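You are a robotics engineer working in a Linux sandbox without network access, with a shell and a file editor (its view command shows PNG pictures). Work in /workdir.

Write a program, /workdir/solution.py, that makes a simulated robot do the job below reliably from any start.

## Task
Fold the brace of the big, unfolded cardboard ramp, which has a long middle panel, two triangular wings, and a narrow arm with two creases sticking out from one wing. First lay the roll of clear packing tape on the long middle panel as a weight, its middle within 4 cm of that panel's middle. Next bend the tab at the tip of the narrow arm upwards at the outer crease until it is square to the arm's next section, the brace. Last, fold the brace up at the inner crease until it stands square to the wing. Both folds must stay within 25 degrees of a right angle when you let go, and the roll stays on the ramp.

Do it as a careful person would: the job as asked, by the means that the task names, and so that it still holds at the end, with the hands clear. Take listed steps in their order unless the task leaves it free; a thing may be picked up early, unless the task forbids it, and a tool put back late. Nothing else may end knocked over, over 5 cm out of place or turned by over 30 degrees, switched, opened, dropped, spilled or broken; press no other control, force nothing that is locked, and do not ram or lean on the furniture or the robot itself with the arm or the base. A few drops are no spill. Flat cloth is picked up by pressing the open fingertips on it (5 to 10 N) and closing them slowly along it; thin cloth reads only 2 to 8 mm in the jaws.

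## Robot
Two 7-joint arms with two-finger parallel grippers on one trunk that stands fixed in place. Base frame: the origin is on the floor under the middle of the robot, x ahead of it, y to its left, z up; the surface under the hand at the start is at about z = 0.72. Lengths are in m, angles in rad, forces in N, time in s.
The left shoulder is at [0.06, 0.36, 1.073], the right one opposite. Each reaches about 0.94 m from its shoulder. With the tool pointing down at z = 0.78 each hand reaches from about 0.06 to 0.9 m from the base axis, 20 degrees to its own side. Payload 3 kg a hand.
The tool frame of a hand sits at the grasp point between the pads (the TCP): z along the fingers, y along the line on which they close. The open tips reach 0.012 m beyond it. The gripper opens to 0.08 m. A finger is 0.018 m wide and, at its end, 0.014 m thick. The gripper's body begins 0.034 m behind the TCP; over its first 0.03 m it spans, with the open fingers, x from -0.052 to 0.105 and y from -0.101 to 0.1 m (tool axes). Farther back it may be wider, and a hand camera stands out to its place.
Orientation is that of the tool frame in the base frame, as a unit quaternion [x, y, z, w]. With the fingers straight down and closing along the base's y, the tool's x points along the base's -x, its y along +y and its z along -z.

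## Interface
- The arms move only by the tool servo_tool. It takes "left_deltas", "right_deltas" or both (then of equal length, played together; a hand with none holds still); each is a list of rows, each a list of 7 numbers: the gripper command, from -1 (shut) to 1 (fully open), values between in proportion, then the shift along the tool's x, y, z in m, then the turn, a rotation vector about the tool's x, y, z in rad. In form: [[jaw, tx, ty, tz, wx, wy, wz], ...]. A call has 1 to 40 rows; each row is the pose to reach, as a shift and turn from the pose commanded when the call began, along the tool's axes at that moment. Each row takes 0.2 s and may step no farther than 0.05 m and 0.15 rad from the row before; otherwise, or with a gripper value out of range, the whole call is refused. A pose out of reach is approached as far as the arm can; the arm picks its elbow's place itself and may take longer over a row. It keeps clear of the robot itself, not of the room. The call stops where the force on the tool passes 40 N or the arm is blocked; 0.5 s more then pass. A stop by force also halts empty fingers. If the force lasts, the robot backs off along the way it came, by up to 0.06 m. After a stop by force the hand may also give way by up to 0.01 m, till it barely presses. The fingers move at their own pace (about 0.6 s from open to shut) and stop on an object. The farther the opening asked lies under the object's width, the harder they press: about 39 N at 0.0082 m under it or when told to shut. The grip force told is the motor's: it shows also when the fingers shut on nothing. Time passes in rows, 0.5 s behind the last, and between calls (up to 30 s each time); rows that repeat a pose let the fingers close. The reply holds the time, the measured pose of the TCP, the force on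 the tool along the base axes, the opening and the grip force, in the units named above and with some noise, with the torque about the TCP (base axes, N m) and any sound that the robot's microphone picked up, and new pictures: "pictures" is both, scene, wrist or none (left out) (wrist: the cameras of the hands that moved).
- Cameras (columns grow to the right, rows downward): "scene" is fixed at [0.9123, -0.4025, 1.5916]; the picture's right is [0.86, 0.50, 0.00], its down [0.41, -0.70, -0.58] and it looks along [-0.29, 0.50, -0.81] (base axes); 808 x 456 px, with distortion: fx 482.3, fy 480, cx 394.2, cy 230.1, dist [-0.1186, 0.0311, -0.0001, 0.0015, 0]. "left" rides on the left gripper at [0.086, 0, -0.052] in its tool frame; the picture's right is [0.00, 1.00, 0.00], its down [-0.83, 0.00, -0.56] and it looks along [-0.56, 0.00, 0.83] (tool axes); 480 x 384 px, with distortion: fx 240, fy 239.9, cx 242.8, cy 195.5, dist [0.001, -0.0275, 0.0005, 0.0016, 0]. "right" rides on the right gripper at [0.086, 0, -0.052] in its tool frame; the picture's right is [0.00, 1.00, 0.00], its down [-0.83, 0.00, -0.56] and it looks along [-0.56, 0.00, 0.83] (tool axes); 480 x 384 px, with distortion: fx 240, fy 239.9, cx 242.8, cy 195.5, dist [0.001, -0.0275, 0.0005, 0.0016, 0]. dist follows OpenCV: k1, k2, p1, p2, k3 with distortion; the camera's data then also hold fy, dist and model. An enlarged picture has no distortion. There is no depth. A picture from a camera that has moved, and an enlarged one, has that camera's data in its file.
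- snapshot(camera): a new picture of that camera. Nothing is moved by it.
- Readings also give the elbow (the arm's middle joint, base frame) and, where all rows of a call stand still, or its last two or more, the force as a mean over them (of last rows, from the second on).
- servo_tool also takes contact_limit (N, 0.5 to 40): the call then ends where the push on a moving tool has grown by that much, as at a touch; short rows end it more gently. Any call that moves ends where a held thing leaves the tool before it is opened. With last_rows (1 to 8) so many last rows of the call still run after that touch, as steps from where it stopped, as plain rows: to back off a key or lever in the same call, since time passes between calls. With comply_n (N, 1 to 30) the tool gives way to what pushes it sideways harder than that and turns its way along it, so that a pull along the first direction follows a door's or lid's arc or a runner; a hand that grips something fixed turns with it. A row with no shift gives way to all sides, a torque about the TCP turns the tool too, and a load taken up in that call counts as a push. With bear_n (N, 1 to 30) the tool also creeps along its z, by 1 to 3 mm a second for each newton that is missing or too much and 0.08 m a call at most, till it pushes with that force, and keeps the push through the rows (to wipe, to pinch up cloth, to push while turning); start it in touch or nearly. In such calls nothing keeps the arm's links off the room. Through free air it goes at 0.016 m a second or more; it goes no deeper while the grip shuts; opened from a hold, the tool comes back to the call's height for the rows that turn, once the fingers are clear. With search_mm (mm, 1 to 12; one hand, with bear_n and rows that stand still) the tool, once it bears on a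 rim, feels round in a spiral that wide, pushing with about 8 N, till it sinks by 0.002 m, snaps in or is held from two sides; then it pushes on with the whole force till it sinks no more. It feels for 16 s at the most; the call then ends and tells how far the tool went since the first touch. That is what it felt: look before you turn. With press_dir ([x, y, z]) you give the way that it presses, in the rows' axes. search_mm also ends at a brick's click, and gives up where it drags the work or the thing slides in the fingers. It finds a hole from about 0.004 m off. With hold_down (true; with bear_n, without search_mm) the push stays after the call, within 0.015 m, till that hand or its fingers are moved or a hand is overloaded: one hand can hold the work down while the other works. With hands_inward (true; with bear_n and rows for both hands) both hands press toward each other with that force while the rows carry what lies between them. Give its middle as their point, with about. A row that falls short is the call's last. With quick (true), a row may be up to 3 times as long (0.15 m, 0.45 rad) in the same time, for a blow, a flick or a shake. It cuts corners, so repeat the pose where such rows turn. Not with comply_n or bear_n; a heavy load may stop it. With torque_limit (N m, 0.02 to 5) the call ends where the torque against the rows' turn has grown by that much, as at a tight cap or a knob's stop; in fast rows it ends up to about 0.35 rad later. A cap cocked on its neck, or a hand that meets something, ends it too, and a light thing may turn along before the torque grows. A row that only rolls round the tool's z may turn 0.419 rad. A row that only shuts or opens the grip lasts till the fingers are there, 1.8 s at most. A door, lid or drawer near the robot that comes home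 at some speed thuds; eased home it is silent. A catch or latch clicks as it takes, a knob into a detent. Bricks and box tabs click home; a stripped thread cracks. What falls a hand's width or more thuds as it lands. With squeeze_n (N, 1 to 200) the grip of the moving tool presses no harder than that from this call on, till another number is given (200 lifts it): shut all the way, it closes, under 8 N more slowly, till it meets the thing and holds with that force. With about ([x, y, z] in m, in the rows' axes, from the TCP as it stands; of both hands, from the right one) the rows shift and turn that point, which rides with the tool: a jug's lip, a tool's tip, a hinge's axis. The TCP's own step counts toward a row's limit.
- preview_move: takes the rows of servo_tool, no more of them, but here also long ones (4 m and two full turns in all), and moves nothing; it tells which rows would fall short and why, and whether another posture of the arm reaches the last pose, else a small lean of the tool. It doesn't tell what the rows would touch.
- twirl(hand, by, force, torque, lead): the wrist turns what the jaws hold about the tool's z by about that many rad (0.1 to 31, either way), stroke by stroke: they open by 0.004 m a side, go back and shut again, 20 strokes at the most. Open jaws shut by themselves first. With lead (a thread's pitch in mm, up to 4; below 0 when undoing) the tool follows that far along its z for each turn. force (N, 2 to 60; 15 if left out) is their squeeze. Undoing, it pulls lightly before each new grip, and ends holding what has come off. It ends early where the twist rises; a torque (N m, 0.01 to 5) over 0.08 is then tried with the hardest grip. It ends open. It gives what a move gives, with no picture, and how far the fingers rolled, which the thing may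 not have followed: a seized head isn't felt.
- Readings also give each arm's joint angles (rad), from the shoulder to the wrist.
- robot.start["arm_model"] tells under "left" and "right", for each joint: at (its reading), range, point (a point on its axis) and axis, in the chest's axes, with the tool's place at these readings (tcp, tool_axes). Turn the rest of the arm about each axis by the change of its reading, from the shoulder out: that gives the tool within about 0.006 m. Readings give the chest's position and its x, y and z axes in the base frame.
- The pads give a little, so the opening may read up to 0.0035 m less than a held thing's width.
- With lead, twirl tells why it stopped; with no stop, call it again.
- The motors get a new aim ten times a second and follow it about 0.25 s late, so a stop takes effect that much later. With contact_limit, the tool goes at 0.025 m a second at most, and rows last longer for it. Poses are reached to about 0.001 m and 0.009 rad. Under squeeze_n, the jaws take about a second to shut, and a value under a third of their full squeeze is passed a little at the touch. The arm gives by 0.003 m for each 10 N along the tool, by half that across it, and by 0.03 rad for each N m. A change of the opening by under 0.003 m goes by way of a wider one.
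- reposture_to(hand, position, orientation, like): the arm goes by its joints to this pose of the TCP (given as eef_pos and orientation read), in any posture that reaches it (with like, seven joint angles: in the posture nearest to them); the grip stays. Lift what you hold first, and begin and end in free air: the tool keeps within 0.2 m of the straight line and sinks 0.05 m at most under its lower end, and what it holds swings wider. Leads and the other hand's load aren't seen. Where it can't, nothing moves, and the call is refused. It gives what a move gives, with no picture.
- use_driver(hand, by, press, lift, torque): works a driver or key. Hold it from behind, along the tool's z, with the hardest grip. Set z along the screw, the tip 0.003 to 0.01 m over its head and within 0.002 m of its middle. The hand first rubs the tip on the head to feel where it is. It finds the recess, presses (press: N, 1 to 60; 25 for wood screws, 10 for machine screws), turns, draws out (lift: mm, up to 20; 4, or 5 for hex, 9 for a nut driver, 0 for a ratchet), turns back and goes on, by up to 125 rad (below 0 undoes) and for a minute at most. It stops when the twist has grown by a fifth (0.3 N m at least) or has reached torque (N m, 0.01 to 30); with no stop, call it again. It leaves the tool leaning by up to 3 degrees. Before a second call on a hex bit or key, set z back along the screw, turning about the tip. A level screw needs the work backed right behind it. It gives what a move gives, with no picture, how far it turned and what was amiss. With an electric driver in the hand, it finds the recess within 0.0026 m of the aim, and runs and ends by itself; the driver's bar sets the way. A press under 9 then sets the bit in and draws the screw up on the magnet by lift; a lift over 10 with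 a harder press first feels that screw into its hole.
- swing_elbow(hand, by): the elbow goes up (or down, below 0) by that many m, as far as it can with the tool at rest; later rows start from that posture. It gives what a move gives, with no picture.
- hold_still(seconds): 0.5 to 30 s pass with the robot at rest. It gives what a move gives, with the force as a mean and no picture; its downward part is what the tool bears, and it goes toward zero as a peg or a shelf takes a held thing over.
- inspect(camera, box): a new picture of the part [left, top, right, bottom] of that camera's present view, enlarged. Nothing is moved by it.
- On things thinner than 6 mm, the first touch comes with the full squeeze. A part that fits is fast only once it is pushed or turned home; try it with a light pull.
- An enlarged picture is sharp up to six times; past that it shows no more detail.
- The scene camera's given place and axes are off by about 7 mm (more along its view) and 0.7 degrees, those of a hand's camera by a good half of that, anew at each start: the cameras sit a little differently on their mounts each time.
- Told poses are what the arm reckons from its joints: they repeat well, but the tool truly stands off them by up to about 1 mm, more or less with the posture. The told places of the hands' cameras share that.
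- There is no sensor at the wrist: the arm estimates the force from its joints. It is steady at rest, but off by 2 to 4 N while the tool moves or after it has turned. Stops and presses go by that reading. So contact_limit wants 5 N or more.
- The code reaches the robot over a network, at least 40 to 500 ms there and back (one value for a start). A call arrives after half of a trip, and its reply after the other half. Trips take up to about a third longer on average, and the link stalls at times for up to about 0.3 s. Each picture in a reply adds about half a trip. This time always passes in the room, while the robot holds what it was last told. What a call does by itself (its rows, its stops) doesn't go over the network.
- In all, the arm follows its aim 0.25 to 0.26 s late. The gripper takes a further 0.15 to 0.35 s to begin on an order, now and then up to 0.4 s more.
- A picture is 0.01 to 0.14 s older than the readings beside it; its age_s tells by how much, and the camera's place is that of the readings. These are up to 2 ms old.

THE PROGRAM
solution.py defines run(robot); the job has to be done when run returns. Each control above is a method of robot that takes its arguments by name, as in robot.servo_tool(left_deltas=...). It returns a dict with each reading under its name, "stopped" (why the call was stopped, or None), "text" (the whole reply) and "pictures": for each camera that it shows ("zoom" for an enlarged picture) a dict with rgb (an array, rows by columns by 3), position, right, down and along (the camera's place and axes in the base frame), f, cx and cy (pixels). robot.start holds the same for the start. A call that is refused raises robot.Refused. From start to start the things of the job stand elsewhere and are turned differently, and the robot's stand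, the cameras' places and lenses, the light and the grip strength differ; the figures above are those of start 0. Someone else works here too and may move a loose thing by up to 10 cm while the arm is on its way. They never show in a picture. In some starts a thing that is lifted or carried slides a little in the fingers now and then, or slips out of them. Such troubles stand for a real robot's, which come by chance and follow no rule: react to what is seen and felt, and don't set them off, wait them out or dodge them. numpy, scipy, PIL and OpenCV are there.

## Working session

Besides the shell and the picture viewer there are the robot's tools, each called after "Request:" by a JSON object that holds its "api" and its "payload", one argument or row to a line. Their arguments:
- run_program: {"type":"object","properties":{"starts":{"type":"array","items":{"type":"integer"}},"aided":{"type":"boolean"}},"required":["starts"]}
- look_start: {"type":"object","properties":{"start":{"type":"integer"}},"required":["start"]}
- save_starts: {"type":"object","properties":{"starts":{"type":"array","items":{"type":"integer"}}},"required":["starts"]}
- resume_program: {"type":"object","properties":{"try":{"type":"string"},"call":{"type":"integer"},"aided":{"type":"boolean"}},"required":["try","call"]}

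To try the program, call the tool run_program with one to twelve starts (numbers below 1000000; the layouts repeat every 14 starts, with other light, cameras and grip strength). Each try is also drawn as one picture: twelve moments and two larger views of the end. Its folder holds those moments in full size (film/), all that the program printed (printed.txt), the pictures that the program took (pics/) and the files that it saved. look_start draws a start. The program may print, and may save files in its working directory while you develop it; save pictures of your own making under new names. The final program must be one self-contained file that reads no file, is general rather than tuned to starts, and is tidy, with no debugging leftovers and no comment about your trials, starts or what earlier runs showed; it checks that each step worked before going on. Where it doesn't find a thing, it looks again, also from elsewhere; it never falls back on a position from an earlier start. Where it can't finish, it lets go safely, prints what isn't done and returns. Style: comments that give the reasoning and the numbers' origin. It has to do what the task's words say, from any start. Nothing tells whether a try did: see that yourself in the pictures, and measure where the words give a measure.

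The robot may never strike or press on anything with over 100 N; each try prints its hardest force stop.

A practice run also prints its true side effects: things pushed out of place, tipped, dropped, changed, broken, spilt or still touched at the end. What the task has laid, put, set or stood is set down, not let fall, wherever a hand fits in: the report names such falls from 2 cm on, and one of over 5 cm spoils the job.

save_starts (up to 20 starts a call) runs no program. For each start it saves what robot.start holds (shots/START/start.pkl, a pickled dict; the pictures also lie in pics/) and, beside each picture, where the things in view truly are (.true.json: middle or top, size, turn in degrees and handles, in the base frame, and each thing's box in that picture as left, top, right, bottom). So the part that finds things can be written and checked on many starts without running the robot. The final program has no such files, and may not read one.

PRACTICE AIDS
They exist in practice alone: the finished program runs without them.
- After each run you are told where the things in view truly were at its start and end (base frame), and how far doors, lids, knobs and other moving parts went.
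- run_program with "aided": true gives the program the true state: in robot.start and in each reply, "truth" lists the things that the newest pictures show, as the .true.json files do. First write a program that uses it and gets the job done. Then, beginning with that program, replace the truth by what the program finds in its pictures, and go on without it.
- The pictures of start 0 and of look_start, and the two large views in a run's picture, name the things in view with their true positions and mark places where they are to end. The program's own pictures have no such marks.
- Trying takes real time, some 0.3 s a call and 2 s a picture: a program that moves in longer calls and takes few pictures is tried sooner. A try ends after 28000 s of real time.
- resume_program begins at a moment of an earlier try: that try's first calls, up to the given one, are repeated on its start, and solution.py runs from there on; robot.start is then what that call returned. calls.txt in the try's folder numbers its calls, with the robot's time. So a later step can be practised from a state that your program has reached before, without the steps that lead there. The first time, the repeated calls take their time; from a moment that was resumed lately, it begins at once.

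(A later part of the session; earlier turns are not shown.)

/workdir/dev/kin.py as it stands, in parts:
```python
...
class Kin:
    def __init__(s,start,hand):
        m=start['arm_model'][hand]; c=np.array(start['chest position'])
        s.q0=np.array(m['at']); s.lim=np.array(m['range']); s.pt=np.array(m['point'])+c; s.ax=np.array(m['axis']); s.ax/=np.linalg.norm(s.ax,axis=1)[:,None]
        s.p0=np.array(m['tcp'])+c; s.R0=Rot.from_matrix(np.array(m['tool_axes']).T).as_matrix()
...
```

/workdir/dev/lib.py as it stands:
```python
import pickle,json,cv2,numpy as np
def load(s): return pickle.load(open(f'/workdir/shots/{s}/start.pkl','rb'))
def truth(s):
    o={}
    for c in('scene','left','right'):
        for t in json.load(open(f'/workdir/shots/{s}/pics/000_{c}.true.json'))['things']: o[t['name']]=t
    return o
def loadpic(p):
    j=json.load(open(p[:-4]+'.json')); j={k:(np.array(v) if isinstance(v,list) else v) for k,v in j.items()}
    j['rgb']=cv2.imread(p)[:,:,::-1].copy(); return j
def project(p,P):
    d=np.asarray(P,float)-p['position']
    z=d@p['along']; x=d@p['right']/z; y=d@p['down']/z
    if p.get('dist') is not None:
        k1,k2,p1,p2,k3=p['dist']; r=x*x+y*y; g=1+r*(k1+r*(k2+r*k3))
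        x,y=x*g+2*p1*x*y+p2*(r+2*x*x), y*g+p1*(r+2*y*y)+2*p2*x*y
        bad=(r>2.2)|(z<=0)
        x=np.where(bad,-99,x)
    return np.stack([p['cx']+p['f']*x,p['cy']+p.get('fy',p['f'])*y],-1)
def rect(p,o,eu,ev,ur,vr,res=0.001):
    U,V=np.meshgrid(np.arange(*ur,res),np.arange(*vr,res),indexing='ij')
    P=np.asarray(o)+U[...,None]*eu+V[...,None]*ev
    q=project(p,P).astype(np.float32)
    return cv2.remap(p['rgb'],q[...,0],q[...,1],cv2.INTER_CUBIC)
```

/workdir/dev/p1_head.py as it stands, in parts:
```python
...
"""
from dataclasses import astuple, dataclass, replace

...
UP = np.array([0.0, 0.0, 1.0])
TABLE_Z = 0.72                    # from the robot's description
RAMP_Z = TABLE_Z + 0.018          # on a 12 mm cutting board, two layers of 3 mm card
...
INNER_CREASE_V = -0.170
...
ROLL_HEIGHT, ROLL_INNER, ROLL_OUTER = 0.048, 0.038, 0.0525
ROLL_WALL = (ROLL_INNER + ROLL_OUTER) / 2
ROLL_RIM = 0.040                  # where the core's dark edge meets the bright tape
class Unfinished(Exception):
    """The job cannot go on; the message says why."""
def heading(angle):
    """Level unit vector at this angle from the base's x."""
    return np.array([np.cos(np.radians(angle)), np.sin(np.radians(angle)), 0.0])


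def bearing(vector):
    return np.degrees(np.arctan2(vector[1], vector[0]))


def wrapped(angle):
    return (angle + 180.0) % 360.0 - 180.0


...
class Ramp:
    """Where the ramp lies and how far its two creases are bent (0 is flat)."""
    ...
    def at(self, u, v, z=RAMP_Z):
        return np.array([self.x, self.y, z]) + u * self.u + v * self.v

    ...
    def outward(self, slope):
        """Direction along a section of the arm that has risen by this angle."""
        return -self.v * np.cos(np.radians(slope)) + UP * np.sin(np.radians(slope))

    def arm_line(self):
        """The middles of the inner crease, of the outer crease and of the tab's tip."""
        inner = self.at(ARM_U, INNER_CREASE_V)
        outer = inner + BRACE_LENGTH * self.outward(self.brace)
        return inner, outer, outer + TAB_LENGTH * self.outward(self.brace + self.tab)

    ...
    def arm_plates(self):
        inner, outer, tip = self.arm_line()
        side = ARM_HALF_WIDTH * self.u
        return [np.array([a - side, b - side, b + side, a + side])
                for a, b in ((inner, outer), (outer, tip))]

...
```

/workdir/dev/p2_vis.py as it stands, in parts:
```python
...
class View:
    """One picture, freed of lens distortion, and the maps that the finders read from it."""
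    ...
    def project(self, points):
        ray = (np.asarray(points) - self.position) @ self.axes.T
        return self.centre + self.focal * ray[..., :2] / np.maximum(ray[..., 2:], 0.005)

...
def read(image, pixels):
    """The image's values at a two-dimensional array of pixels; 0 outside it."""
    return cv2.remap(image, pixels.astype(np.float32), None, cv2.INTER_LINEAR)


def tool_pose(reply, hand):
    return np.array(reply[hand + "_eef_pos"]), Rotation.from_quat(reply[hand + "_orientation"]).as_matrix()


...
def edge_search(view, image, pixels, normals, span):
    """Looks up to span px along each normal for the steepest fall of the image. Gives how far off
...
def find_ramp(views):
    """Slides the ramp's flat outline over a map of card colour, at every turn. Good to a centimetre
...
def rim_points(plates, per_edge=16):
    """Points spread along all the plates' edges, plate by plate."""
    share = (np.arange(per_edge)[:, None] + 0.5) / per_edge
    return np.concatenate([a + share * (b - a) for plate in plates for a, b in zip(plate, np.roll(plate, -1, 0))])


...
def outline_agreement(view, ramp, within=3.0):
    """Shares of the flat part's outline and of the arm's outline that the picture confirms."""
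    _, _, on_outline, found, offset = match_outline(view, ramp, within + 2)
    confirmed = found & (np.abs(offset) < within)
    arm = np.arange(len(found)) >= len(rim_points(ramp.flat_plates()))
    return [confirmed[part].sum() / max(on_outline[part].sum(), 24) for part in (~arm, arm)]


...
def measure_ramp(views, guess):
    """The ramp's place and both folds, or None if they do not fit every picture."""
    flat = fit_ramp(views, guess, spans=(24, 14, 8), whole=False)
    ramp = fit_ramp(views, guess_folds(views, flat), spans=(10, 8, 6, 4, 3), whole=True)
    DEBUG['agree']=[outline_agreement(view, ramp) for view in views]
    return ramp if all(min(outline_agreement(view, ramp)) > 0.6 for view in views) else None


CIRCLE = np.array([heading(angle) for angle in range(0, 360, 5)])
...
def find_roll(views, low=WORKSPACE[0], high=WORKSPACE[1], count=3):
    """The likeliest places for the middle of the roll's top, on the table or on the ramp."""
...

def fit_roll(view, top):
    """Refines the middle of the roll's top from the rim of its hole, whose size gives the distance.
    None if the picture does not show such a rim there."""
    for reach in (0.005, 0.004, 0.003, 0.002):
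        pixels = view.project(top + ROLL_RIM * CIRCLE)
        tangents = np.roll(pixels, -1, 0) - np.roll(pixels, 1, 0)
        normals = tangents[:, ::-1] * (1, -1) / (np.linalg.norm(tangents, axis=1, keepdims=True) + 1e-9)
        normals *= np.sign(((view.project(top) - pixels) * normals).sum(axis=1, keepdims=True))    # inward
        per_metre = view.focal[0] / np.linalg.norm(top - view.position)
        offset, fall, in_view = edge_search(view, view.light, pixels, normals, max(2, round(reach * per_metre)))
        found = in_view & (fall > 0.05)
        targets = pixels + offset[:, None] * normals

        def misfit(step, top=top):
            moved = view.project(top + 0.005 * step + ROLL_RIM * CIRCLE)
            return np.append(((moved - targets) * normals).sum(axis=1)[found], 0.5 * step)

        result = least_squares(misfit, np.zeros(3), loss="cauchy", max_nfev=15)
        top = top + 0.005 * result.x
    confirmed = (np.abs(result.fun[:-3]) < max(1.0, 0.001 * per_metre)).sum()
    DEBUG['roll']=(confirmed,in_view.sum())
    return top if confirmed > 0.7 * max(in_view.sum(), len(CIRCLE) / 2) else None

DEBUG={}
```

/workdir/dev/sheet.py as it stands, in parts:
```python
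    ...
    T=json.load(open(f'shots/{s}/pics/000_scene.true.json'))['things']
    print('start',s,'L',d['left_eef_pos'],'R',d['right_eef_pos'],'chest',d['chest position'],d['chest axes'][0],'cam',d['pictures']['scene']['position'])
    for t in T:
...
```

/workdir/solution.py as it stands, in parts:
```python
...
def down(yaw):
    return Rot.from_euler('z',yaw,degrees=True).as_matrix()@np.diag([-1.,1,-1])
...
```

```bash
cd /workdir/dev; python3 - <<'E'
s=open('p2_vis.py').read()
a=s.index('def fit_roll')
s=s[:a]+'''def fit_roll(view, top):
    """Refines the middle of the roll's top from the rim of its hole, whose size gives the distance.
    The rim may be tilted. None if the picture does not show such a rim there."""
    scale = np.array([0.005, 0.005, 0.005, 0.05, 0.05])       # a step this long costs as much as a 1 px misfit
    state = np.append(top, [0, 0])
    per_metre = view.focal[0] / np.linalg.norm(top - view.position)

    def rim(state):
        return view.project(state[:3] + Rotation.from_rotvec([*state[3:], 0]).apply(ROLL_RIM * CIRCLE))

    def misfit(step):
        return np.append(((rim(state + step * scale) - targets) * inward).sum(axis=1)[found], step)

    for reach in (0.006, 0.005, 0.004, 0.003, 0.002):
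        pixels = rim(state)
        inward = (np.roll(pixels, -1, 0) - np.roll(pixels, 1, 0))[:, ::-1] * (1, -1)
        inward /= np.linalg.norm(inward, axis=1, keepdims=True) + 1e-9
        inward *= np.sign(((view.project(state[:3]) - pixels) * inward).sum(axis=1, keepdims=True))
        offset, fall, in_view = edge_search(view, view.light, pixels, inward, max(2, round(reach * per_metre)))
        targets, found = pixels + offset[:, None] * inward, in_view & (fall > 0.05)
        result = least_squares(misfit, np.zeros(5), loss="cauchy", max_nfev=15)
        state = state + result.x * scale
    confirmed = (np.abs(result.fun[:-5]) < max(1.0, 0.001 * per_metre)).sum()
    DEBUG['roll']=(confirmed,in_view.sum(),state[3:])
    return state[:3] if confirmed > 0.7 * max(in_view.sum(), len(CIRCLE) / 2) else None


def measure_roll(view, guess):
    """The middle of the roll's top from a close picture, sought within 12 cm of the guess, since
    someone may have moved it by 10. None if it is not there."""
    for place in find_roll([view], guess[:2] - 0.12 - ROLL_OUTER, guess[:2] + 0.12 + ROLL_OUTER):
        top = fit_roll(view, place)
        if top is not None:
            return top
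    return None
'''
open('p2_vis.py','w').write(s)
E
cat > p3_move.py <<'E'


# ---------------------------------------------------------------------------------------- moving

CLEAR_Z = 1.03                    # free air: the tab's tip stands no higher than 0.88
OPEN, AJAR, SHUT = 1.0, 0.2, -1.0     # AJAR is 48 mm: wide enough for 15 mm of error, and fits the roll's hole
SPINS = (-110, 200)               # the range of the wrist's last joint, less 9 degrees at each end
TOUCH = 7.0                       # N; the force reading is off by up to 4 N while the tool moves


class Hand:
    """One arm with its gripper and camera. A pose is (place of the TCP, matrix of the tool's axes)."""

    def __init__(self, robot, name):
        self.robot, self.name = robot, name
        self.side = 1 if name == "left" else -1
        self.reply = robot.start
        self.jaw = OPEN
        self.mount = np.zeros(6)
        shoulder = robot.start["arm_model"][name]["point"][0]
        self.shoulder = robot.start["chest position"] + shoulder @ np.array(robot.start["chest axes"])

    @property
    def pose(self):
        return tool_pose(self.reply, self.name)

    def pointing_down(self, position, spin, lean=0.0):
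        """Tool axes. Spin 0 has the camera on the shoulder's side and 180 has it on the far side.
        A lean turns the tool about the jaws' line, camera side up."""
        yaw = bearing(position - self.shoulder) - self.side * spin
        return Rotation.from_euler("ZY", [yaw, 180 + lean], degrees=True).as_matrix()

    def spin_of(self, position, axes):
        spin = self.side * (bearing(position - self.shoulder) - bearing(-axes[:, 0]))
        return np.clip(np.mean(SPINS) + wrapped(spin - np.mean(SPINS)), *SPINS)

    def spare_reach(self, position, axes):
        """By the arm model, the wrist joints meet 0.207 behind the TCP and 0.088 off the tool's axis,
        and can be 0.719 from the shoulder at most."""
        flange = position - 0.207 * axes[:, 2] - self.shoulder
        return 0.719 - np.hypot(flange @ axes[:, 2], np.linalg.norm(np.cross(flange, axes[:, 2])) - 0.088)

    def swing(self, place, spin):
        """Through free air to above this place, or as near as is comfortable, fingers down. It goes by
        the joints, since that also brings the elbow back up."""
        azimuth = bearing(place - self.shoulder)
        distance = np.clip(np.linalg.norm((place - self.shoulder)[:2]), 0.35, 0.76)
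        position = np.append((self.shoulder + distance * heading(azimuth))[:2], CLEAR_Z)
        self.reply = self.robot.reposture_to(
            hand=self.name, position=position.tolist(),
            orientation=Rotation.from_matrix(self.pointing_down(position, spin)).as_quat().tolist(),
            like=[-self.side * np.radians(azimuth), 0.2, 0.0, 1.8, 0.0, 1.1, -np.radians(spin)])
        if self.reply["stopped"]:
            raise Unfinished(f"the {self.name} arm was stopped in free air: {self.reply['stopped']}")

    def park(self):
        """Waits in front of its own shoulder, out of the other arm's way."""
        place = self.shoulder + (0.38, 0.08 * self.side, 0)
        if np.linalg.norm((self.pose[0] - place)[:2]) > 0.02:
            self.swing(place, 0)

    def follow(self, poses, step=0.03, **options):
        """Goes through the poses in straight lines, step m a row. True if it reached the last one."""
        (position, axes), path = self.pose, []
        for next_position, next_axes in poses:
            shift, turn = next_position - position, Rotation.from_matrix(next_axes @ axes.T).as_rotvec()
            count = int(max(np.linalg.norm(shift) / step, np.linalg.norm(turn) / 0.12)) + 1     # 0.15 is allowed
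            path += [(position + share * shift, Rotation.from_rotvec(share * turn).as_matrix() @ axes)
                     for share in np.arange(1, count + 1) / count]
            position, axes = next_position, next_axes
        for first in range(0, len(path), 40):
            (position, axes), part = self.pose, path[first:first + 40]
            rows = [[self.jaw, *((place - position) @ axes), *Rotation.from_matrix(axes.T @ turned).as_rotvec()]
                    for place, turned in part]
            self.reply = self.robot.servo_tool(**{self.name + "_deltas": np.array(rows).tolist()}, **options)
            if self.reply["stopped"] or np.linalg.norm(self.pose[0] - part[-1][0]) > 0.008:
                return False
        return True

    def shift(self, offset, **options):
        position, axes = self.pose
        return self.follow([(position + offset, axes)], **options)

    def rise(self):
        """Straight up into free air, where the fingers turn to point down again."""
        position, axes = self.pose
        high = np.append(position[:2], CLEAR_Z)
        self.follow([((position + high) / 2, axes), (high, self.pointing_down(high, self.spin_of(high, axes)))])

    def grip(self, jaw):
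        """Opens or shuts the fingers, and gives the opening that they come to."""
        self.jaw = jaw
        self.reply = self.robot.servo_tool(**{self.name + "_deltas": [[jaw, 0, 0, 0, 0, 0, 0]] * 4})
        return self.reply[self.name + "_width"]

    def look(self):
        self.reply = self.robot.snapshot(camera=self.name)
        return View(self.reply, self.name, self.mount)

    def look_at(self, target, spin):
        """A picture from above. The camera looks across the fingers, so 8 cm short of the target
        puts it in the picture's middle, clear of them."""
        self.swing(target + 0.08 * self.pointing_down(target, spin)[:, 0], spin)
        if self.jaw != OPEN:
            self.grip(OPEN)
        return self.look()


# ---------------------------------------------------------------------------------------- planning

CARRY_Z = TABLE_Z + 0.04 + ROLL_HEIGHT    # the carried roll's top: 2 cm clear of the ramp, yet a slip falls only 4
# Where to set the roll down, as (u, v): the panel's middle, else a stop on the wing for the other hand.
RESTS = ((0.0, 0.0), (-0.05, -0.085), (-0.08, -0.11))


@dataclass(frozen=True)
class Grip:
    """A hold on the roll's wall from above, one finger in the hole. The whole roll is too wide for
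    the jaws. The wall lies to this side (1 or -1) of the roll's middle along the jaws' line."""
    hand: Hand
    spin: float
    lean: float
    wall: int

    def pose(self, top):
        # The gripper's body, 34 mm behind the TCP and 33 mm deep, has to stay 6 mm over the roll.
        lean = np.radians(self.lean)
        depth = min(0.024, 0.034 * np.cos(lean) - 0.033 * np.sin(lean) - 0.006)
        axes = self.hand.pointing_down(top, self.spin, self.lean)
        return top + self.wall * ROLL_WALL * axes[:, 1] - depth * UP, axes


def route(ramp, top, rest):
    """The roll's top on its way: lifted, round the far side of the raised arm, over its rest, down."""
    u, v = ramp.local(top)
    bend = [ramp.at(max(u, 0.03), INNER_CREASE_V, CARRY_Z)] if v < INNER_CREASE_V else []
    return [top, np.append(top[:2], CARRY_Z), *bend, ramp.at(*rest, CARRY_Z), ramp.at(*rest, RAMP_Z + ROLL_HEIGHT)]


def clearance(pose, points):
    """Least distance from the points to the gripper's body (the box in the robot's description)."""
    local = (points - pose[0]) @ pose[1]
    outside = np.maximum((-0.052, -0.101, -0.3) - local, local - (0.105, 0.101, -0.034))
    return np.linalg.norm(np.maximum(outside, 0), axis=1).min()


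def choose_grip(hands, ramp, top, rest, failed):
    """The grip that carries the roll to this rest with most room, or None if there is none.
    Places on the wall (bearings from the middle) where a grip has failed are used last."""
    way = route(ramp, top, rest)
    tops = [a + share * (b - a) for a, b in zip(way, way[1:]) for share in (0, 0.25, 0.5, 0.75)] + way[-1:]
    arm = rim_points(ramp.arm_plates(), 8)
    best_merit, best = -np.inf, None
    for grip in starmap(Grip, product(hands, range(SPINS[0], SPINS[1], 15), (0, 10, 18, 25), (-1, 1))):
        reach = min(grip.hand.spare_reach(*grip.pose(place)) for place in (way[0], way[-1]))
        if reach < 0.005:
            continue
        room = min(clearance(grip.pose(place), arm) for place in tops)
        side = bearing(grip.pose(top)[0] - top)
        # Room past 4 cm and reach past 2 cm add nothing; a lean makes the hold shallower.
        merit = (min(room, 0.04) + min(reach, 0.02) - 0.0005 * grip.lean - 0.00001 * abs(grip.spin)
                 - 0.1 * sum(abs(wrapped(side - bad)) < 45 for bad in failed))
        if room > 0.005 and merit > best_merit:
            best_merit, best = merit, grip
            DEBUG['grip']=(room,reach)
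    return best


def pinch_pose(ramp, swivel, out=0.0):
    """The jaws across the tab, 17 mm in from its tip (or that much farther out), camera towards the
    robot. The grip is 10 mm off the middle, away from the roll, and swivels in the tab's plane."""
    slope = ramp.brace + ramp.tab
    along, across = ramp.outward(slope), ramp.outward(slope + 90)
    z = -along * np.cos(np.radians(swivel)) + ramp.u * np.sin(np.radians(swivel))
    return ramp.arm_line()[2] + (out - 0.017) * along - 0.01 * ramp.u, np.column_stack([np.cross(across, z), across, z])
E
cat > p4_job.py <<'E'


# ---------------------------------------------------------------------------------------- the job

ROLL_TOLERANCE = 0.02             # half of what the task allows, to leave room for measuring error
FOLD_TOLERANCE = 12.0             # likewise
# With both folds square the tab is level, and the gripper that holds it is 20 cm tall there and would
# touch the ramp. So the two folds add up to this at most.
STEEPEST = 174.0


class Job:
    """Measures everything, does the first step that is not done, and measures again."""

    def __init__(self, robot):
        self.robot = robot
        self.left, self.right = Hand(robot, "left"), Hand(robot, "right")
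        self.hand = self.left
        self.ramp = self.roll = None
        self.failed_grips = []
        self.to_do = ["the roll on the middle panel", "the tab's fold", "the brace's fold"]

    def use(self, hand):
        """Only one hand works over the ramp at a time."""
        (self.right if hand is self.left else self.left).park()
        self.hand = hand

    def scene(self):
        return View(self.robot.snapshot(camera="scene"), "scene")

    def sweep(self):
        """Pictures of the whole table, for when a thing is not where it was expected."""
        views = []
        for hand in (self.left, self.right):
            self.use(hand)
            views += [hand.look_at(hand.shoulder + 0.65 * heading(-hand.side * angle), 0) for angle in (-5, 30)]
        return views + [self.scene()]

    def survey_ramp(self):
        """Measures the ramp from two opposite sides, which also corrects this hand's camera. If the
        pictures do not agree, it finds the ramp anew and looks from other sides."""
        for spin in (0, 20, -40, -70):
            if self.ramp is not None:
                views = [self.hand.look_at(self.ramp.arm_line()[0], spin + half) for half in (0, 180)]
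                ramp = measure_ramp(views, self.ramp)
                print('   survey',self.hand.name,ramp,np.round(DEBUG['agree'],2).tolist(),(views[0].mount*1e3).round(1))
                if ramp is not None:
                    self.ramp, self.hand.mount = ramp, views[0].mount
                    return views
            self.ramp = find_ramp(self.sweep())
        raise Unfinished("the ramp could not be measured")

    def survey_roll(self, views):
        """Takes a close look at the likeliest places in these pictures, then in new ones."""
        for spin in (0, 45, -45):
            for place in find_roll(views):
                self.roll = measure_roll(self.hand.look_at(place, spin), place)
                print('   roll',place,self.roll,DEBUG.get('roll'))
                if self.roll is not None:
                    return
            views = self.sweep()
        raise Unfinished("the roll was not found")

    def roll_offset(self, rest=RESTS[0]):
        return np.linalg.norm((self.roll - self.ramp.at(*rest))[:2])

    def move_roll(self):
        """Carries the roll to the panel's middle, or as far towards it as one hand reaches."""
        for rest in RESTS:
            if np.hypot(*rest) < self.roll_offset() - ROLL_TOLERANCE:
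                grip = choose_grip((self.left, self.right), self.ramp, self.roll, rest, self.failed_grips)
                if grip is not None:
                    break
        else:
            raise Unfinished("no hand can take the roll where it lies")
        print('   grip',grip.hand.name,grip.spin,grip.lean,grip.wall,rest,DEBUG['grip'])
        hand = grip.hand
        self.use(hand)
        hand.swing(grip.pose(self.roll)[0], grip.spin)
        if self.take_roll(grip):
            self.failed_grips.clear()
            lifted, *way, _ = route(self.ramp, self.roll, rest)[1:]
            if hand.follow([grip.pose(lifted)], step=0.01) and self.roll_is_at(lifted):
                hand.follow([grip.pose(place) for place in way], step=0.02)
            # Wherever the roll has come to, it is let go only once it stands on something.
            hand.shift((TABLE_Z + ROLL_HEIGHT - CARRY_Z - 0.005) * UP, step=0.0025, contact_limit=TOUCH)
        hand.grip(AJAR)
        hand.rise()

    def take_roll(self, grip):
        """Shuts the jaws on the roll's wall, after a last look from just above it. True if they hold it."""
        hand = grip.hand
        hand.jaw = AJAR
        if not hand.follow([grip.pose(self.roll + 0.07 * UP)]):
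            return False
        top = measure_roll(hand.look(), self.roll)
        print('   hover',top,DEBUG.get('roll'))
        if top is None or np.linalg.norm((top - self.roll)[:2]) > 0.015:
            print("The roll is not where it was; looking again.")
            return False
        self.roll = top
        hand.follow([grip.pose(top + 0.045 * UP)])
        hand.follow([grip.pose(top)], step=0.005, contact_limit=TOUCH)
        # The pads give up to 3.5 mm on the 15 mm wall. A loose end of tape can be in a finger's way.
        if np.linalg.norm(hand.pose[0] - grip.pose(top)[0]) < 0.01 and 0.010 < hand.grip(SHUT) < 0.018:
            return True
        print("The fingers did not get round the roll's wall; trying another place on it.")
        self.failed_grips.append(bearing(grip.pose(top)[0] - top))
        return False

    def roll_is_at(self, top):
        """False if the lifted roll has slid so far in the fingers that it would drag the ramp along."""
        seen = fit_roll(self.hand.look(), top)
        print('   held',top,seen,DEBUG.get('roll'))
        return seen is not None and np.linalg.norm(seen - top) < 0.012

    def ramp_is_still(self):
        """False if the ramp has been moved since it was measured."""
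        view = self.hand.look()
        print('   still',outline_agreement(view, self.ramp, within=6))
        return outline_agreement(view, self.ramp, within=6)[0] > 0.5

    def fold(self, hand, swivel, brace, tab):
        """Pinches the tab's tip and leads it along the arc that brings the creases to these angles."""
        ramp = self.ramp
        self.use(hand)
        ready = pinch_pose(ramp, swivel, 0.12)
        hand.swing(ready[0], hand.spin_of(*ready))
        hand.jaw = AJAR
        if (hand.follow([ready, pinch_pose(ramp, swivel, 0.05)]) and self.ramp_is_still()
                and hand.follow([pinch_pose(ramp, swivel)], step=0.005, contact_limit=TOUCH)
                and 0.001 < hand.grip(SHUT) < 0.006):           # the card is 3 mm thick
            arc = [replace(ramp, brace=b, tab=t) for b, t in np.linspace((ramp.brace, ramp.tab), (brace, tab), 25)]
            hand.follow([pinch_pose(stage, swivel) for stage in arc[1:]])
        else:
            print("The fingers did not get hold of the tab; looking again.")
        # The fingers leave along the tab, till they are well past its tip.
        hand.grip(AJAR)
        hand.shift(0.06 * np.cross(ramp.u, hand.pose[1][:, 1]), step=0.015)
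        hand.rise()

    def next_step(self):
        """Does the first step that the last survey shows undone. False if all are done."""
        ramp = self.ramp
        done = {"the roll on the middle panel": self.roll_offset() < ROLL_TOLERANCE,
                "the tab's fold": abs(ramp.tab - 90) < FOLD_TOLERANCE,
                "the brace's fold": abs(ramp.brace - 90) < FOLD_TOLERANCE}
        self.to_do = [step for step, is_done in done.items() if not is_done]
        print(f"Roll {100 * self.roll_offset():.1f} cm from the panel's middle, "
              f"tab at {ramp.tab:.0f}, brace at {ramp.brace:.0f} degrees.")
        roll_laid, tab_square, brace_square = done.values()
        # The tab points at the right hand until it is upright, and at the left hand after that. The
        # swivels keep each wrist away from its joints' limits all along the arc.
        if not roll_laid:
            self.move_roll()
        elif not tab_square and ramp.brace < 35:
            self.fold(self.right, -5, ramp.brace, 90)
        elif not (tab_square and brace_square):
            self.fold(self.left, -20, STEEPEST / 2, STEEPEST / 2)
        return bool(self.to_do)

    def work(self):
        self.ramp = find_ramp([View(self.robot.start, camera) for camera in ("scene", "left", "right")])
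        self.use(self.left)
        self.survey_ramp()
        self.use(self.right)
        for _ in range(16):           # four steps do it when nothing slips or is moved
            self.survey_roll(self.survey_ramp() + [self.scene()])
            if not self.next_step():
                return
        raise Unfinished("too many tries")


def run(robot):
    job = Job(robot)
    try:
        job.work()
        print("Done.")
    except (Unfinished, robot.Refused) as reason:
        print(f"Not done: {', '.join(job.to_do)}; {reason}.")
    job.hand.park()
E
cat > p5_dev.py <<'E'


DEBUG={}
import pickle
np.set_printoptions(precision=4,suppress=True,linewidth=200)
class Spy:
    def __init__(s,robot):
        s.robot=robot;s.start=robot.start;s.Refused=robot.Refused;s.T={};s.log=[];s.n=0;s.note('start',{},robot.start)
    def note(s,name,kw,r):
        tr=r.get('truth')
        if tr:
            if isinstance(tr,dict): tr=tr.get('things',tr)
            for t in tr: s.T[t['name']]=t
        if r.get('pictures'): s.log.append((r['pictures'],dict(s.T),{k:v for k,v in r.items() if k not in('pictures','truth')}))
        h=kw.get('hand') or ('left' if 'left_deltas' in kw else 'right' if 'right_deltas' in kw else None)
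        if h: print(f"      #{s.n} {name[:5]} {h} t{r['clock']:.0f}",r[h+'_eef_pos'],np.round(r[h+'_joint angles'],1),'w',r[h+'_width'],'F',r[h+'_ft_force'],r['stopped'] or '')
        elif tr and 'cardboard ramp' in s.T:
            T=s.T;print(f"      #{s.n} pic{len(s.log)-1} TRUTH",T['cardboard ramp']['centre'],T['cardboard ramp']['yaw']+90,'br',T['ramp brace']['now'],'tab',T['brace tab']['now'],'wing',T['braced ramp side']['now'],'roll',T['packing tape roll']['centre'],T['packing tape roll']['tilt'],'tail',T.get('loose tape end',{}).get('now'))
        s.n+=1
        return r
    def __getattr__(s,name):
        f=getattr(s.robot,name)
        return lambda **kw:s.note(name,kw,f(**kw))
real_run=run
def run(robot):
    spy=Spy(robot)
    try: real_run(spy)
    finally: pickle.dump(spy.log,open('log.pkl','wb'))
E
sed -i 's/^from dataclasses import astuple, dataclass, replace/&\nfrom itertools import product, starmap/' p1_head.py
cat > mk.sh <<'E'
cd /workdir/dev; cat p1_head.py p2_vis.py p3_move.py p4_job.py p5_dev.py > vis.py; cp vis.py ../solution.py
E
sh mk.sh
cat > t4.py <<'E'
from vis import *
from lib import load,truth
import time
for s in range(14):
    d=load(s);T=truth(s);rb=type('R',(),dict(start=d));H=[Hand(rb,'left'),Hand(rb,'right')]
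    c=T['cardboard ramp']['centre'];ramp=Ramp(c[0],c[1],7,16.8,24);top=np.array(T['packing tape roll']['centre'])+[0,0,.024]
    t0=time.time();out=[]
    while True:
        for rest in RESTS:
            g=choose_grip(H,ramp,top,rest,[])
            if g: break
        out.append((g.hand.name,g.spin,g.lean,g.wall,rest,np.round(DEBUG['grip'],3).tolist(),'tail',round(wrapped(bearing(g.pose(top)[0]-top)-T['packing tape roll']['yaw']-169))))
        top=ramp.at(*rest,RAMP_Z+.048)
        if rest==RESTS[0]:break
    print(s,out,'%.1f'%(time.time()-t0))
E
python3 t4.py
```

```text
0 [('right', 160, 10, 1, (-0.05, -0.085), [0.042, 0.03], 'tail', -163), ('left', -5, 0, -1, (0.0, 0.0), [0.042, 0.082], 'tail', -178)] 0.2
1 [('left', 145, 0, -1, (0.0, 0.0), [0.045, 0.077], 'tail', 21)] 0.1
2 [('right', 160, 25, 1, (0.0, 0.0), [0.053, 0.02], 'tail', -75)] 0.0
3 [('right', 145, 25, 1, (0.0, 0.0), [0.062, 0.023], 'tail', 114)] 0.0
4 [('right', 145, 25, 1, (0.0, 0.0), [0.054, 0.016], 'tail', 167)] 0.0
5 [('right', 145, 0, 1, (0.0, 0.0), [0.047, 0.033], 'tail', 100)] 0.1
6 [('right', 145, 25, 1, (0.0, 0.0), [0.073, 0.023], 'tail', 130)] 0.0
7 [('right', 145, 10, 1, (0.0, 0.0), [0.038, 0.021], 'tail', 136)] 0.1
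8 [('right', 145, 25, 1, (0.0, 0.0), [0.069, 0.016], 'tail', 71)] 0.0
9 [('right', 145, 10, 1, (0.0, 0.0), [0.047, 0.026], 'tail', 3)] 0.1
10 [('right', -20, 0, -1, (0.0, 0.0), [0.056, 0.022], 'tail', -5)] 0.1
11 [('right', 145, 25, 1, (0.0, 0.0), [0.071, 0.023], 'tail', 81)] 0.0
12 [('right', 160, 10, 1, (-0.05, -0.085), [0.042, 0.03], 'tail', 18), ('left', -5, 0, -1, (0.0, 0.0), [0.042, 0.082], 'tail', 10)] 0.2
13 [('right', 145, 0, 1, (0.0, 0.0), [0.05, 0.032], 'tail', -37)] 0.1
```

Request:
{"api": "run_program", "payload": {
  "starts": [8],
  "aided": true
}}

```text
start 8: the program crashed; ended at 5 s after 3 calls; force stops 0; side effects: none; picture: runs/006_start8/film.png
truly, at the start (base frame, m): packing tape roll middle [0.896, -0.202, 0.744], turned 6.0 degrees; cardboard ramp middle [0.755, 0.162, 0.736], turned -83.0 degrees; brace tab middle [0.633, -0.158, 0.8], turned to 24.0 degrees (shut 0.0, open 90.0); ramp brace middle [0.622, -0.072, 0.75], turned to 16.8 degrees (shut 0.0, open 90.0); tape machine cover middle [0.513, -0.455, 0.799], turned to -0.0 degrees (shut 0.0, open 105.0); pencil middle [0.58, -0.315, 0.724], turned 7.0 degrees; part-used tape roll middle [0.511, -0.455, 0.764], turned -60.0 degrees; tape machine middle [0.558, -0.455, 0.76], turned -90.0 degrees; tape machine lever middle [0.568, -0.545, 0.833], turned to -0.0 degrees (shut 0.0, open 65.0); cutting board middle [0.63, 0.101, 0.726], turned -88.0 degrees; braced ramp side middle [0.686, 0.061, 0.734], turned to 0.0 degrees (shut 0.0, open 90.0); plain ramp side middle [0.704, 0.239, 0.733], turned to -0.0 degrees (shut 0.0, open 90.0); cardboard strip middle [0.725, -0.335, 0.722], turned 3.0 degrees; golf ball middle [0.749, -0.392, 0.745], turned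 -90.0 degrees; steel ruler middle [0.606, 0.308, 0.721], turned -180.0 degrees; golf ball middle [0.762, -0.438, 0.745], turned -90.0 degrees
truly, at the end (base frame, m): packing tape roll middle [0.896, -0.202, 0.744], turned 6.0 degrees; cardboard ramp middle [0.755, 0.162, 0.736], turned -83.0 degrees; brace tab middle [0.633, -0.158, 0.8], turned to 24.0 degrees (shut 0.0, open 90.0); ramp brace middle [0.622, -0.072, 0.75], turned to 16.8 degrees (shut 0.0, open 90.0); tape machine cover middle [0.513, -0.455, 0.799], turned to -0.0 degrees (shut 0.0, open 105.0); tape machine lever middle [0.568, -0.545, 0.833], turned to -0.0 degrees (shut 0.0, open 65.0); part-used tape roll middle [0.511, -0.455, 0.764], turned -60.0 degrees; tape machine middle [0.558, -0.455, 0.76], turned -90.0 degrees; cutting board middle [0.63, 0.101, 0.726], turned -88.0 degrees; braced ramp side middle [0.686, 0.061, 0.734], turned to 0.0 degrees (shut 0.0, open 90.0); glue gun switch middle [0.561, -0.678, 0.83], slid to 0.0 (shut 0.0, open 0.007); pencil middle [0.58, -0.315, 0.724], turned 7.0 degrees; hot glue gun middle [0.578, -0.65, 0.774], turned 60.0 degrees; glue stick in the gun middle [0.533, -0.727, 0.825], slid to 0.0 (shut 0.0, open 0.055); glue gun trigger middle [0.572, -0.66, 0.763], turned to -0.0 degrees (shut 0.0, open 20.0); plain ramp side middle [0.704, 0.239, 0.733], turned to -0.0 degrees (shut 0.0, open 90.0)
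truly, parts that move: brace tab turns from 0 (shut) to 90 (open) degrees: 24 at the start, 24 to 24 on the way, 24 at the end; ramp brace turns from 0 (shut) to 90 (open) degrees: 16.8 at the start, 16.8 to 16.8 on the way, 16.8 at the end; tape machine cover turns from 0 (shut) to 105 (open) degrees: -0 at the start, -0 to -0 on the way, -0 at the end; tape machine lever turns from 0 (shut) to 65 (open) degrees: -0 at the start, -0 to -0 on the way, -0 at the end; braced ramp side turns from 0 (shut) to 90 (open) degrees: 0 at the start, 0 to 0 on the way, 0 at the end; plain ramp side turns from 0 (shut) to 90 (open) degrees: -0 at the start, -0 to -0 on the way, -0 at the end; glue gun switch slides from 0 (shut) to 7 (open) mm: 0 at the start, 0 to 0 on the way, 0 at the end; glue stick in the gun slides from 0 (shut) to 55 (open) mm: 0 at the start, 0 to 0 on the way, 0 at the end
      #0 pic0 TRUTH [0.755, 0.162, 0.736] 7.0 br 16.8 tab 24.0 wing 0.0 roll [0.896, -0.202, 0.744] 0 tail None
      #1 repos right t3 [0.44, -0.4406, 1.0299] [-1.  -0.6  0.8  2.6  0.5  1.  -0.4] w 0.08 F [-1.7, -1.3, 0.3] 
      #2 repos left t5 [0.5545, 0.0065, 1.03] [ 0.6  0.2  0.   1.9 -0.   1.   0. ] w 0.08 F [0.2, -1.0, -0.5] 
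      #3 pic1 TRUTH [0.755, 0.162, 0.736] 7.0 br 16.8 tab 24.0 wing 0.0 roll [0.896, -0.202, 0.744] 0 tail None
Traceback (most recent call last):
  File "solution.py", line 760, in run
    try: real_run(spy)
         ~~~~~~~~^^^^^
  File "solution.py", line 729, in run
    job.work()
    ~~~~~~~~^^
  File "solution.py", line 717, in work
    self.survey_ramp()
    ~~~~~~~~~~~~~~~~^^
  File "solution.py", line 596, in survey_ramp
    views = [self.hand.look_at(self.ramp.arm_line()[0], spin + half) for half in (0, 180)]
             ~~~~~~~~~~~~~~~~~^^^^^^^^^^^^^^^^^^^^^^^^^^^^^^^^^^^^^^
  File "solution.py", line 483, in look_at
    return self.look()
           ~~~~~~~~~^^
  File "solution.py", line 475, in look
    return View(self.reply, self.name, self.mount)
  File "solution.py", line 123, in __init__
    self.usable *= 1 - self.silhouette(finger_hulls(reply, camera))
                                       ~~~~~~~~~~~~^^^^^^^^^^^^^^^
  File "solution.py", line 163, in finger_hulls
    position, axes = tool_pose(reply, hand)
                     ~~~~~~~~~^^^^^^^^^^^^^
  File "solution.py", line 157, in tool_pose
    return np.array(reply[hand + "_eef_pos"]), Rotation.from_quat(reply[hand + "_orientation"]).as_matrix()
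                    ~~~~~^^^^^^^^^^^^^^^^^^^
KeyError: 'left_eef_pos'
```

```bash
cd /workdir/dev; python3 - <<'E'
s=open('p3_move.py').read()
s=s.replace('''        self.reply = self.robot.snapshot(camera=self.name)
        return View(self.reply, self.name, self.mount)''','''        return View({**self.reply, **self.robot.snapshot(camera=self.name)}, self.name, self.mount)''')
s=s.replace('''        self.reply = self.robot.reposture_to(
            hand=self.name, position=position.tolist(),
            orientation=Rotation.from_matrix(self.pointing_down(position, spin)).as_quat().tolist(),
            like=[-self.side * np.radians(azimuth), 0.2, 0.0, 1.8, 0.0, 1.1, -np.radians(spin)])
''','''        stretch = distance - 0.55         # shoulder and elbow angles grow with it about so, by the arm model
        self.reply = self.robot.reposture_to(
            hand=self.name, position=position.tolist(),
            orientation=Rotation.from_matrix(self.pointing_down(position, spin)).as_quat().tolist(),
            like=[-self.side * np.radians(azimuth), 3.5 * stretch, 0, 2.1 - 4 * stretch, 0, 1.1, -np.radians(spin)])
''')
open('p3_move.py','w').write(s)
s=open('p5_dev.py').read()
s=s.replace("if r.get('pictures'): s.log.append((r['pictures'],dict(s.T),{k:v for k,v in r.items() if k not in('pictures','truth')}))","s.now={**getattr(s,'now',{}),**{k:v for k,v in r.items() if k not in('pictures','truth')}}\n        if r.get('pictures'): s.log.append((r['pictures'],dict(s.T),s.now))")
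s=s.replace("s.T={};s.log=[]","s.T={};s.now={};s.log=[]")
# send the trace to a file, so that the tool's reply stays short
s=s.replace("    spy=Spy(robot)\n    try: real_run(spy)\n    finally:","    import sys,builtins\n    f=open('trace.txt','w');bp=builtins.print\n    def pr(*a):\n        bp(*a,file=f,flush=True)\n        if not str(a[0]).startswith('   '): bp(*a)\n    globals()['print']=pr\n    spy=Spy(robot)\n    try: real_run(spy)\n    finally:")
open('p5_dev.py','w').write(s)
E
sh mk.sh
```

```text
(no output)
```

Request:
{"api": "run_program", "payload": {
  "starts": [8],
  "aided": true
}}

```text
start 8: the program ran to its end; ended at 184 s after 69 calls; force stops 0; side effects: none; picture: runs/007_start8/film.png
truly, at the start (base frame, m): packing tape roll middle [0.896, -0.202, 0.744], turned 6.0 degrees; cardboard ramp middle [0.755, 0.162, 0.736], turned -83.0 degrees; brace tab middle [0.633, -0.158, 0.8], turned to 24.0 degrees (shut 0.0, open 90.0); ramp brace middle [0.622, -0.072, 0.75], turned to 16.8 degrees (shut 0.0, open 90.0); tape machine cover middle [0.513, -0.455, 0.799], turned to -0.0 degrees (shut 0.0, open 105.0); pencil middle [0.58, -0.315, 0.724], turned 7.0 degrees; part-used tape roll middle [0.511, -0.455, 0.764], turned -60.0 degrees; tape machine middle [0.558, -0.455, 0.76], turned -90.0 degrees; tape machine lever middle [0.568, -0.545, 0.833], turned to -0.0 degrees (shut 0.0, open 65.0); cutting board middle [0.63, 0.101, 0.726], turned -88.0 degrees; braced ramp side middle [0.686, 0.061, 0.734], turned to 0.0 degrees (shut 0.0, open 90.0); plain ramp side middle [0.704, 0.239, 0.733], turned to -0.0 degrees (shut 0.0, open 90.0); cardboard strip middle [0.725, -0.335, 0.722], turned 3.0 degrees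; golf ball middle [0.749, -0.392, 0.745], turned -90.0 degrees; steel ruler middle [0.606, 0.308, 0.721], turned -180.0 degrees; golf ball middle [0.762, -0.438, 0.745], turned -90.0 degrees
truly, at the end (base frame, m): packing tape roll middle [0.761, 0.156, 0.762], turned 27.0 degrees; cardboard ramp middle [0.758, 0.16, 0.736], turned -83.0 degrees; brace tab middle [0.614, 0.018, 0.84], turned to 89.6 degrees (shut 0.0, open 90.0); ramp brace middle [0.619, -0.033, 0.786], turned to 84.5 degrees (shut 0.0, open 90.0); tape machine cover middle [0.513, -0.455, 0.799], turned to -0.0 degrees (shut 0.0, open 105.0); tape machine lever middle [0.568, -0.545, 0.833], turned to -0.0 degrees (shut 0.0, open 65.0); part-used tape roll middle [0.511, -0.455, 0.764], turned -60.0 degrees; tape machine middle [0.558, -0.455, 0.76], turned -90.0 degrees; glue gun switch middle [0.561, -0.678, 0.83], slid to 0.0 (shut 0.0, open 0.007); pencil middle [0.58, -0.315, 0.724], turned 7.0 degrees; hot glue gun middle [0.578, -0.65, 0.774], turned 60.0 degrees; glue stick in the gun middle [0.533, -0.727, 0.825], slid to 0.0 (shut 0.0, open 0.055); glue gun trigger middle [0.572, -0.66, 0.763], turned to -0.0 degrees (shut 0.0, open 20.0); steel ruler middle [0.606, 0.308, 0.721], turned -180.0 degrees; golf ball middle [0.749, -0.392, 0.745], turned -90.0 degrees; golf ball middle [0.762, -0.438, 0.745], turned -90.0 degrees
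truly, parts that move: brace tab turns from 0 (shut) to 90 (open) degrees: 24 at the start, 23.2 to 93.4 on the way, 89.6 at the end; ramp brace turns from 0 (shut) to 90 (open) degrees: 16.8 at the start, 14 to 84.5 on the way, 84.5 at the end; tape machine cover turns from 0 (shut) to 105 (open) degrees: -0 at the start, -0 to -0 on the way, -0 at the end; tape machine lever turns from 0 (shut) to 65 (open) degrees: -0 at the start, -0 to -0 on the way, -0 at the end; braced ramp side turns from 0 (shut) to 90 (open) degrees: 0 at the start, 0 to 0.1 on the way, 0 at the end; plain ramp side turns from 0 (shut) to 90 (open) degrees: -0 at the start, -0 to -0 on the way, 0 at the end; glue gun switch slides from 0 (shut) to 7 (open) mm: 0 at the start, 0 to 0 on the way, 0 at the end; glue stick in the gun slides from 0 (shut) to 55 (open) mm: 0 at the start, 0 to 0 on the way, 0 at the end
Roll 39.1 cm from the panel's middle, tab at 24, brace at 17 degrees.
Roll 0.5 cm from the panel's middle, tab at 23, brace at 18 degrees.
Roll 0.4 cm from the panel's middle, tab at 91, brace at 16 degrees.
Roll 0.7 cm from the panel's middle, tab at 87, brace at 84 degrees.
Done.
```

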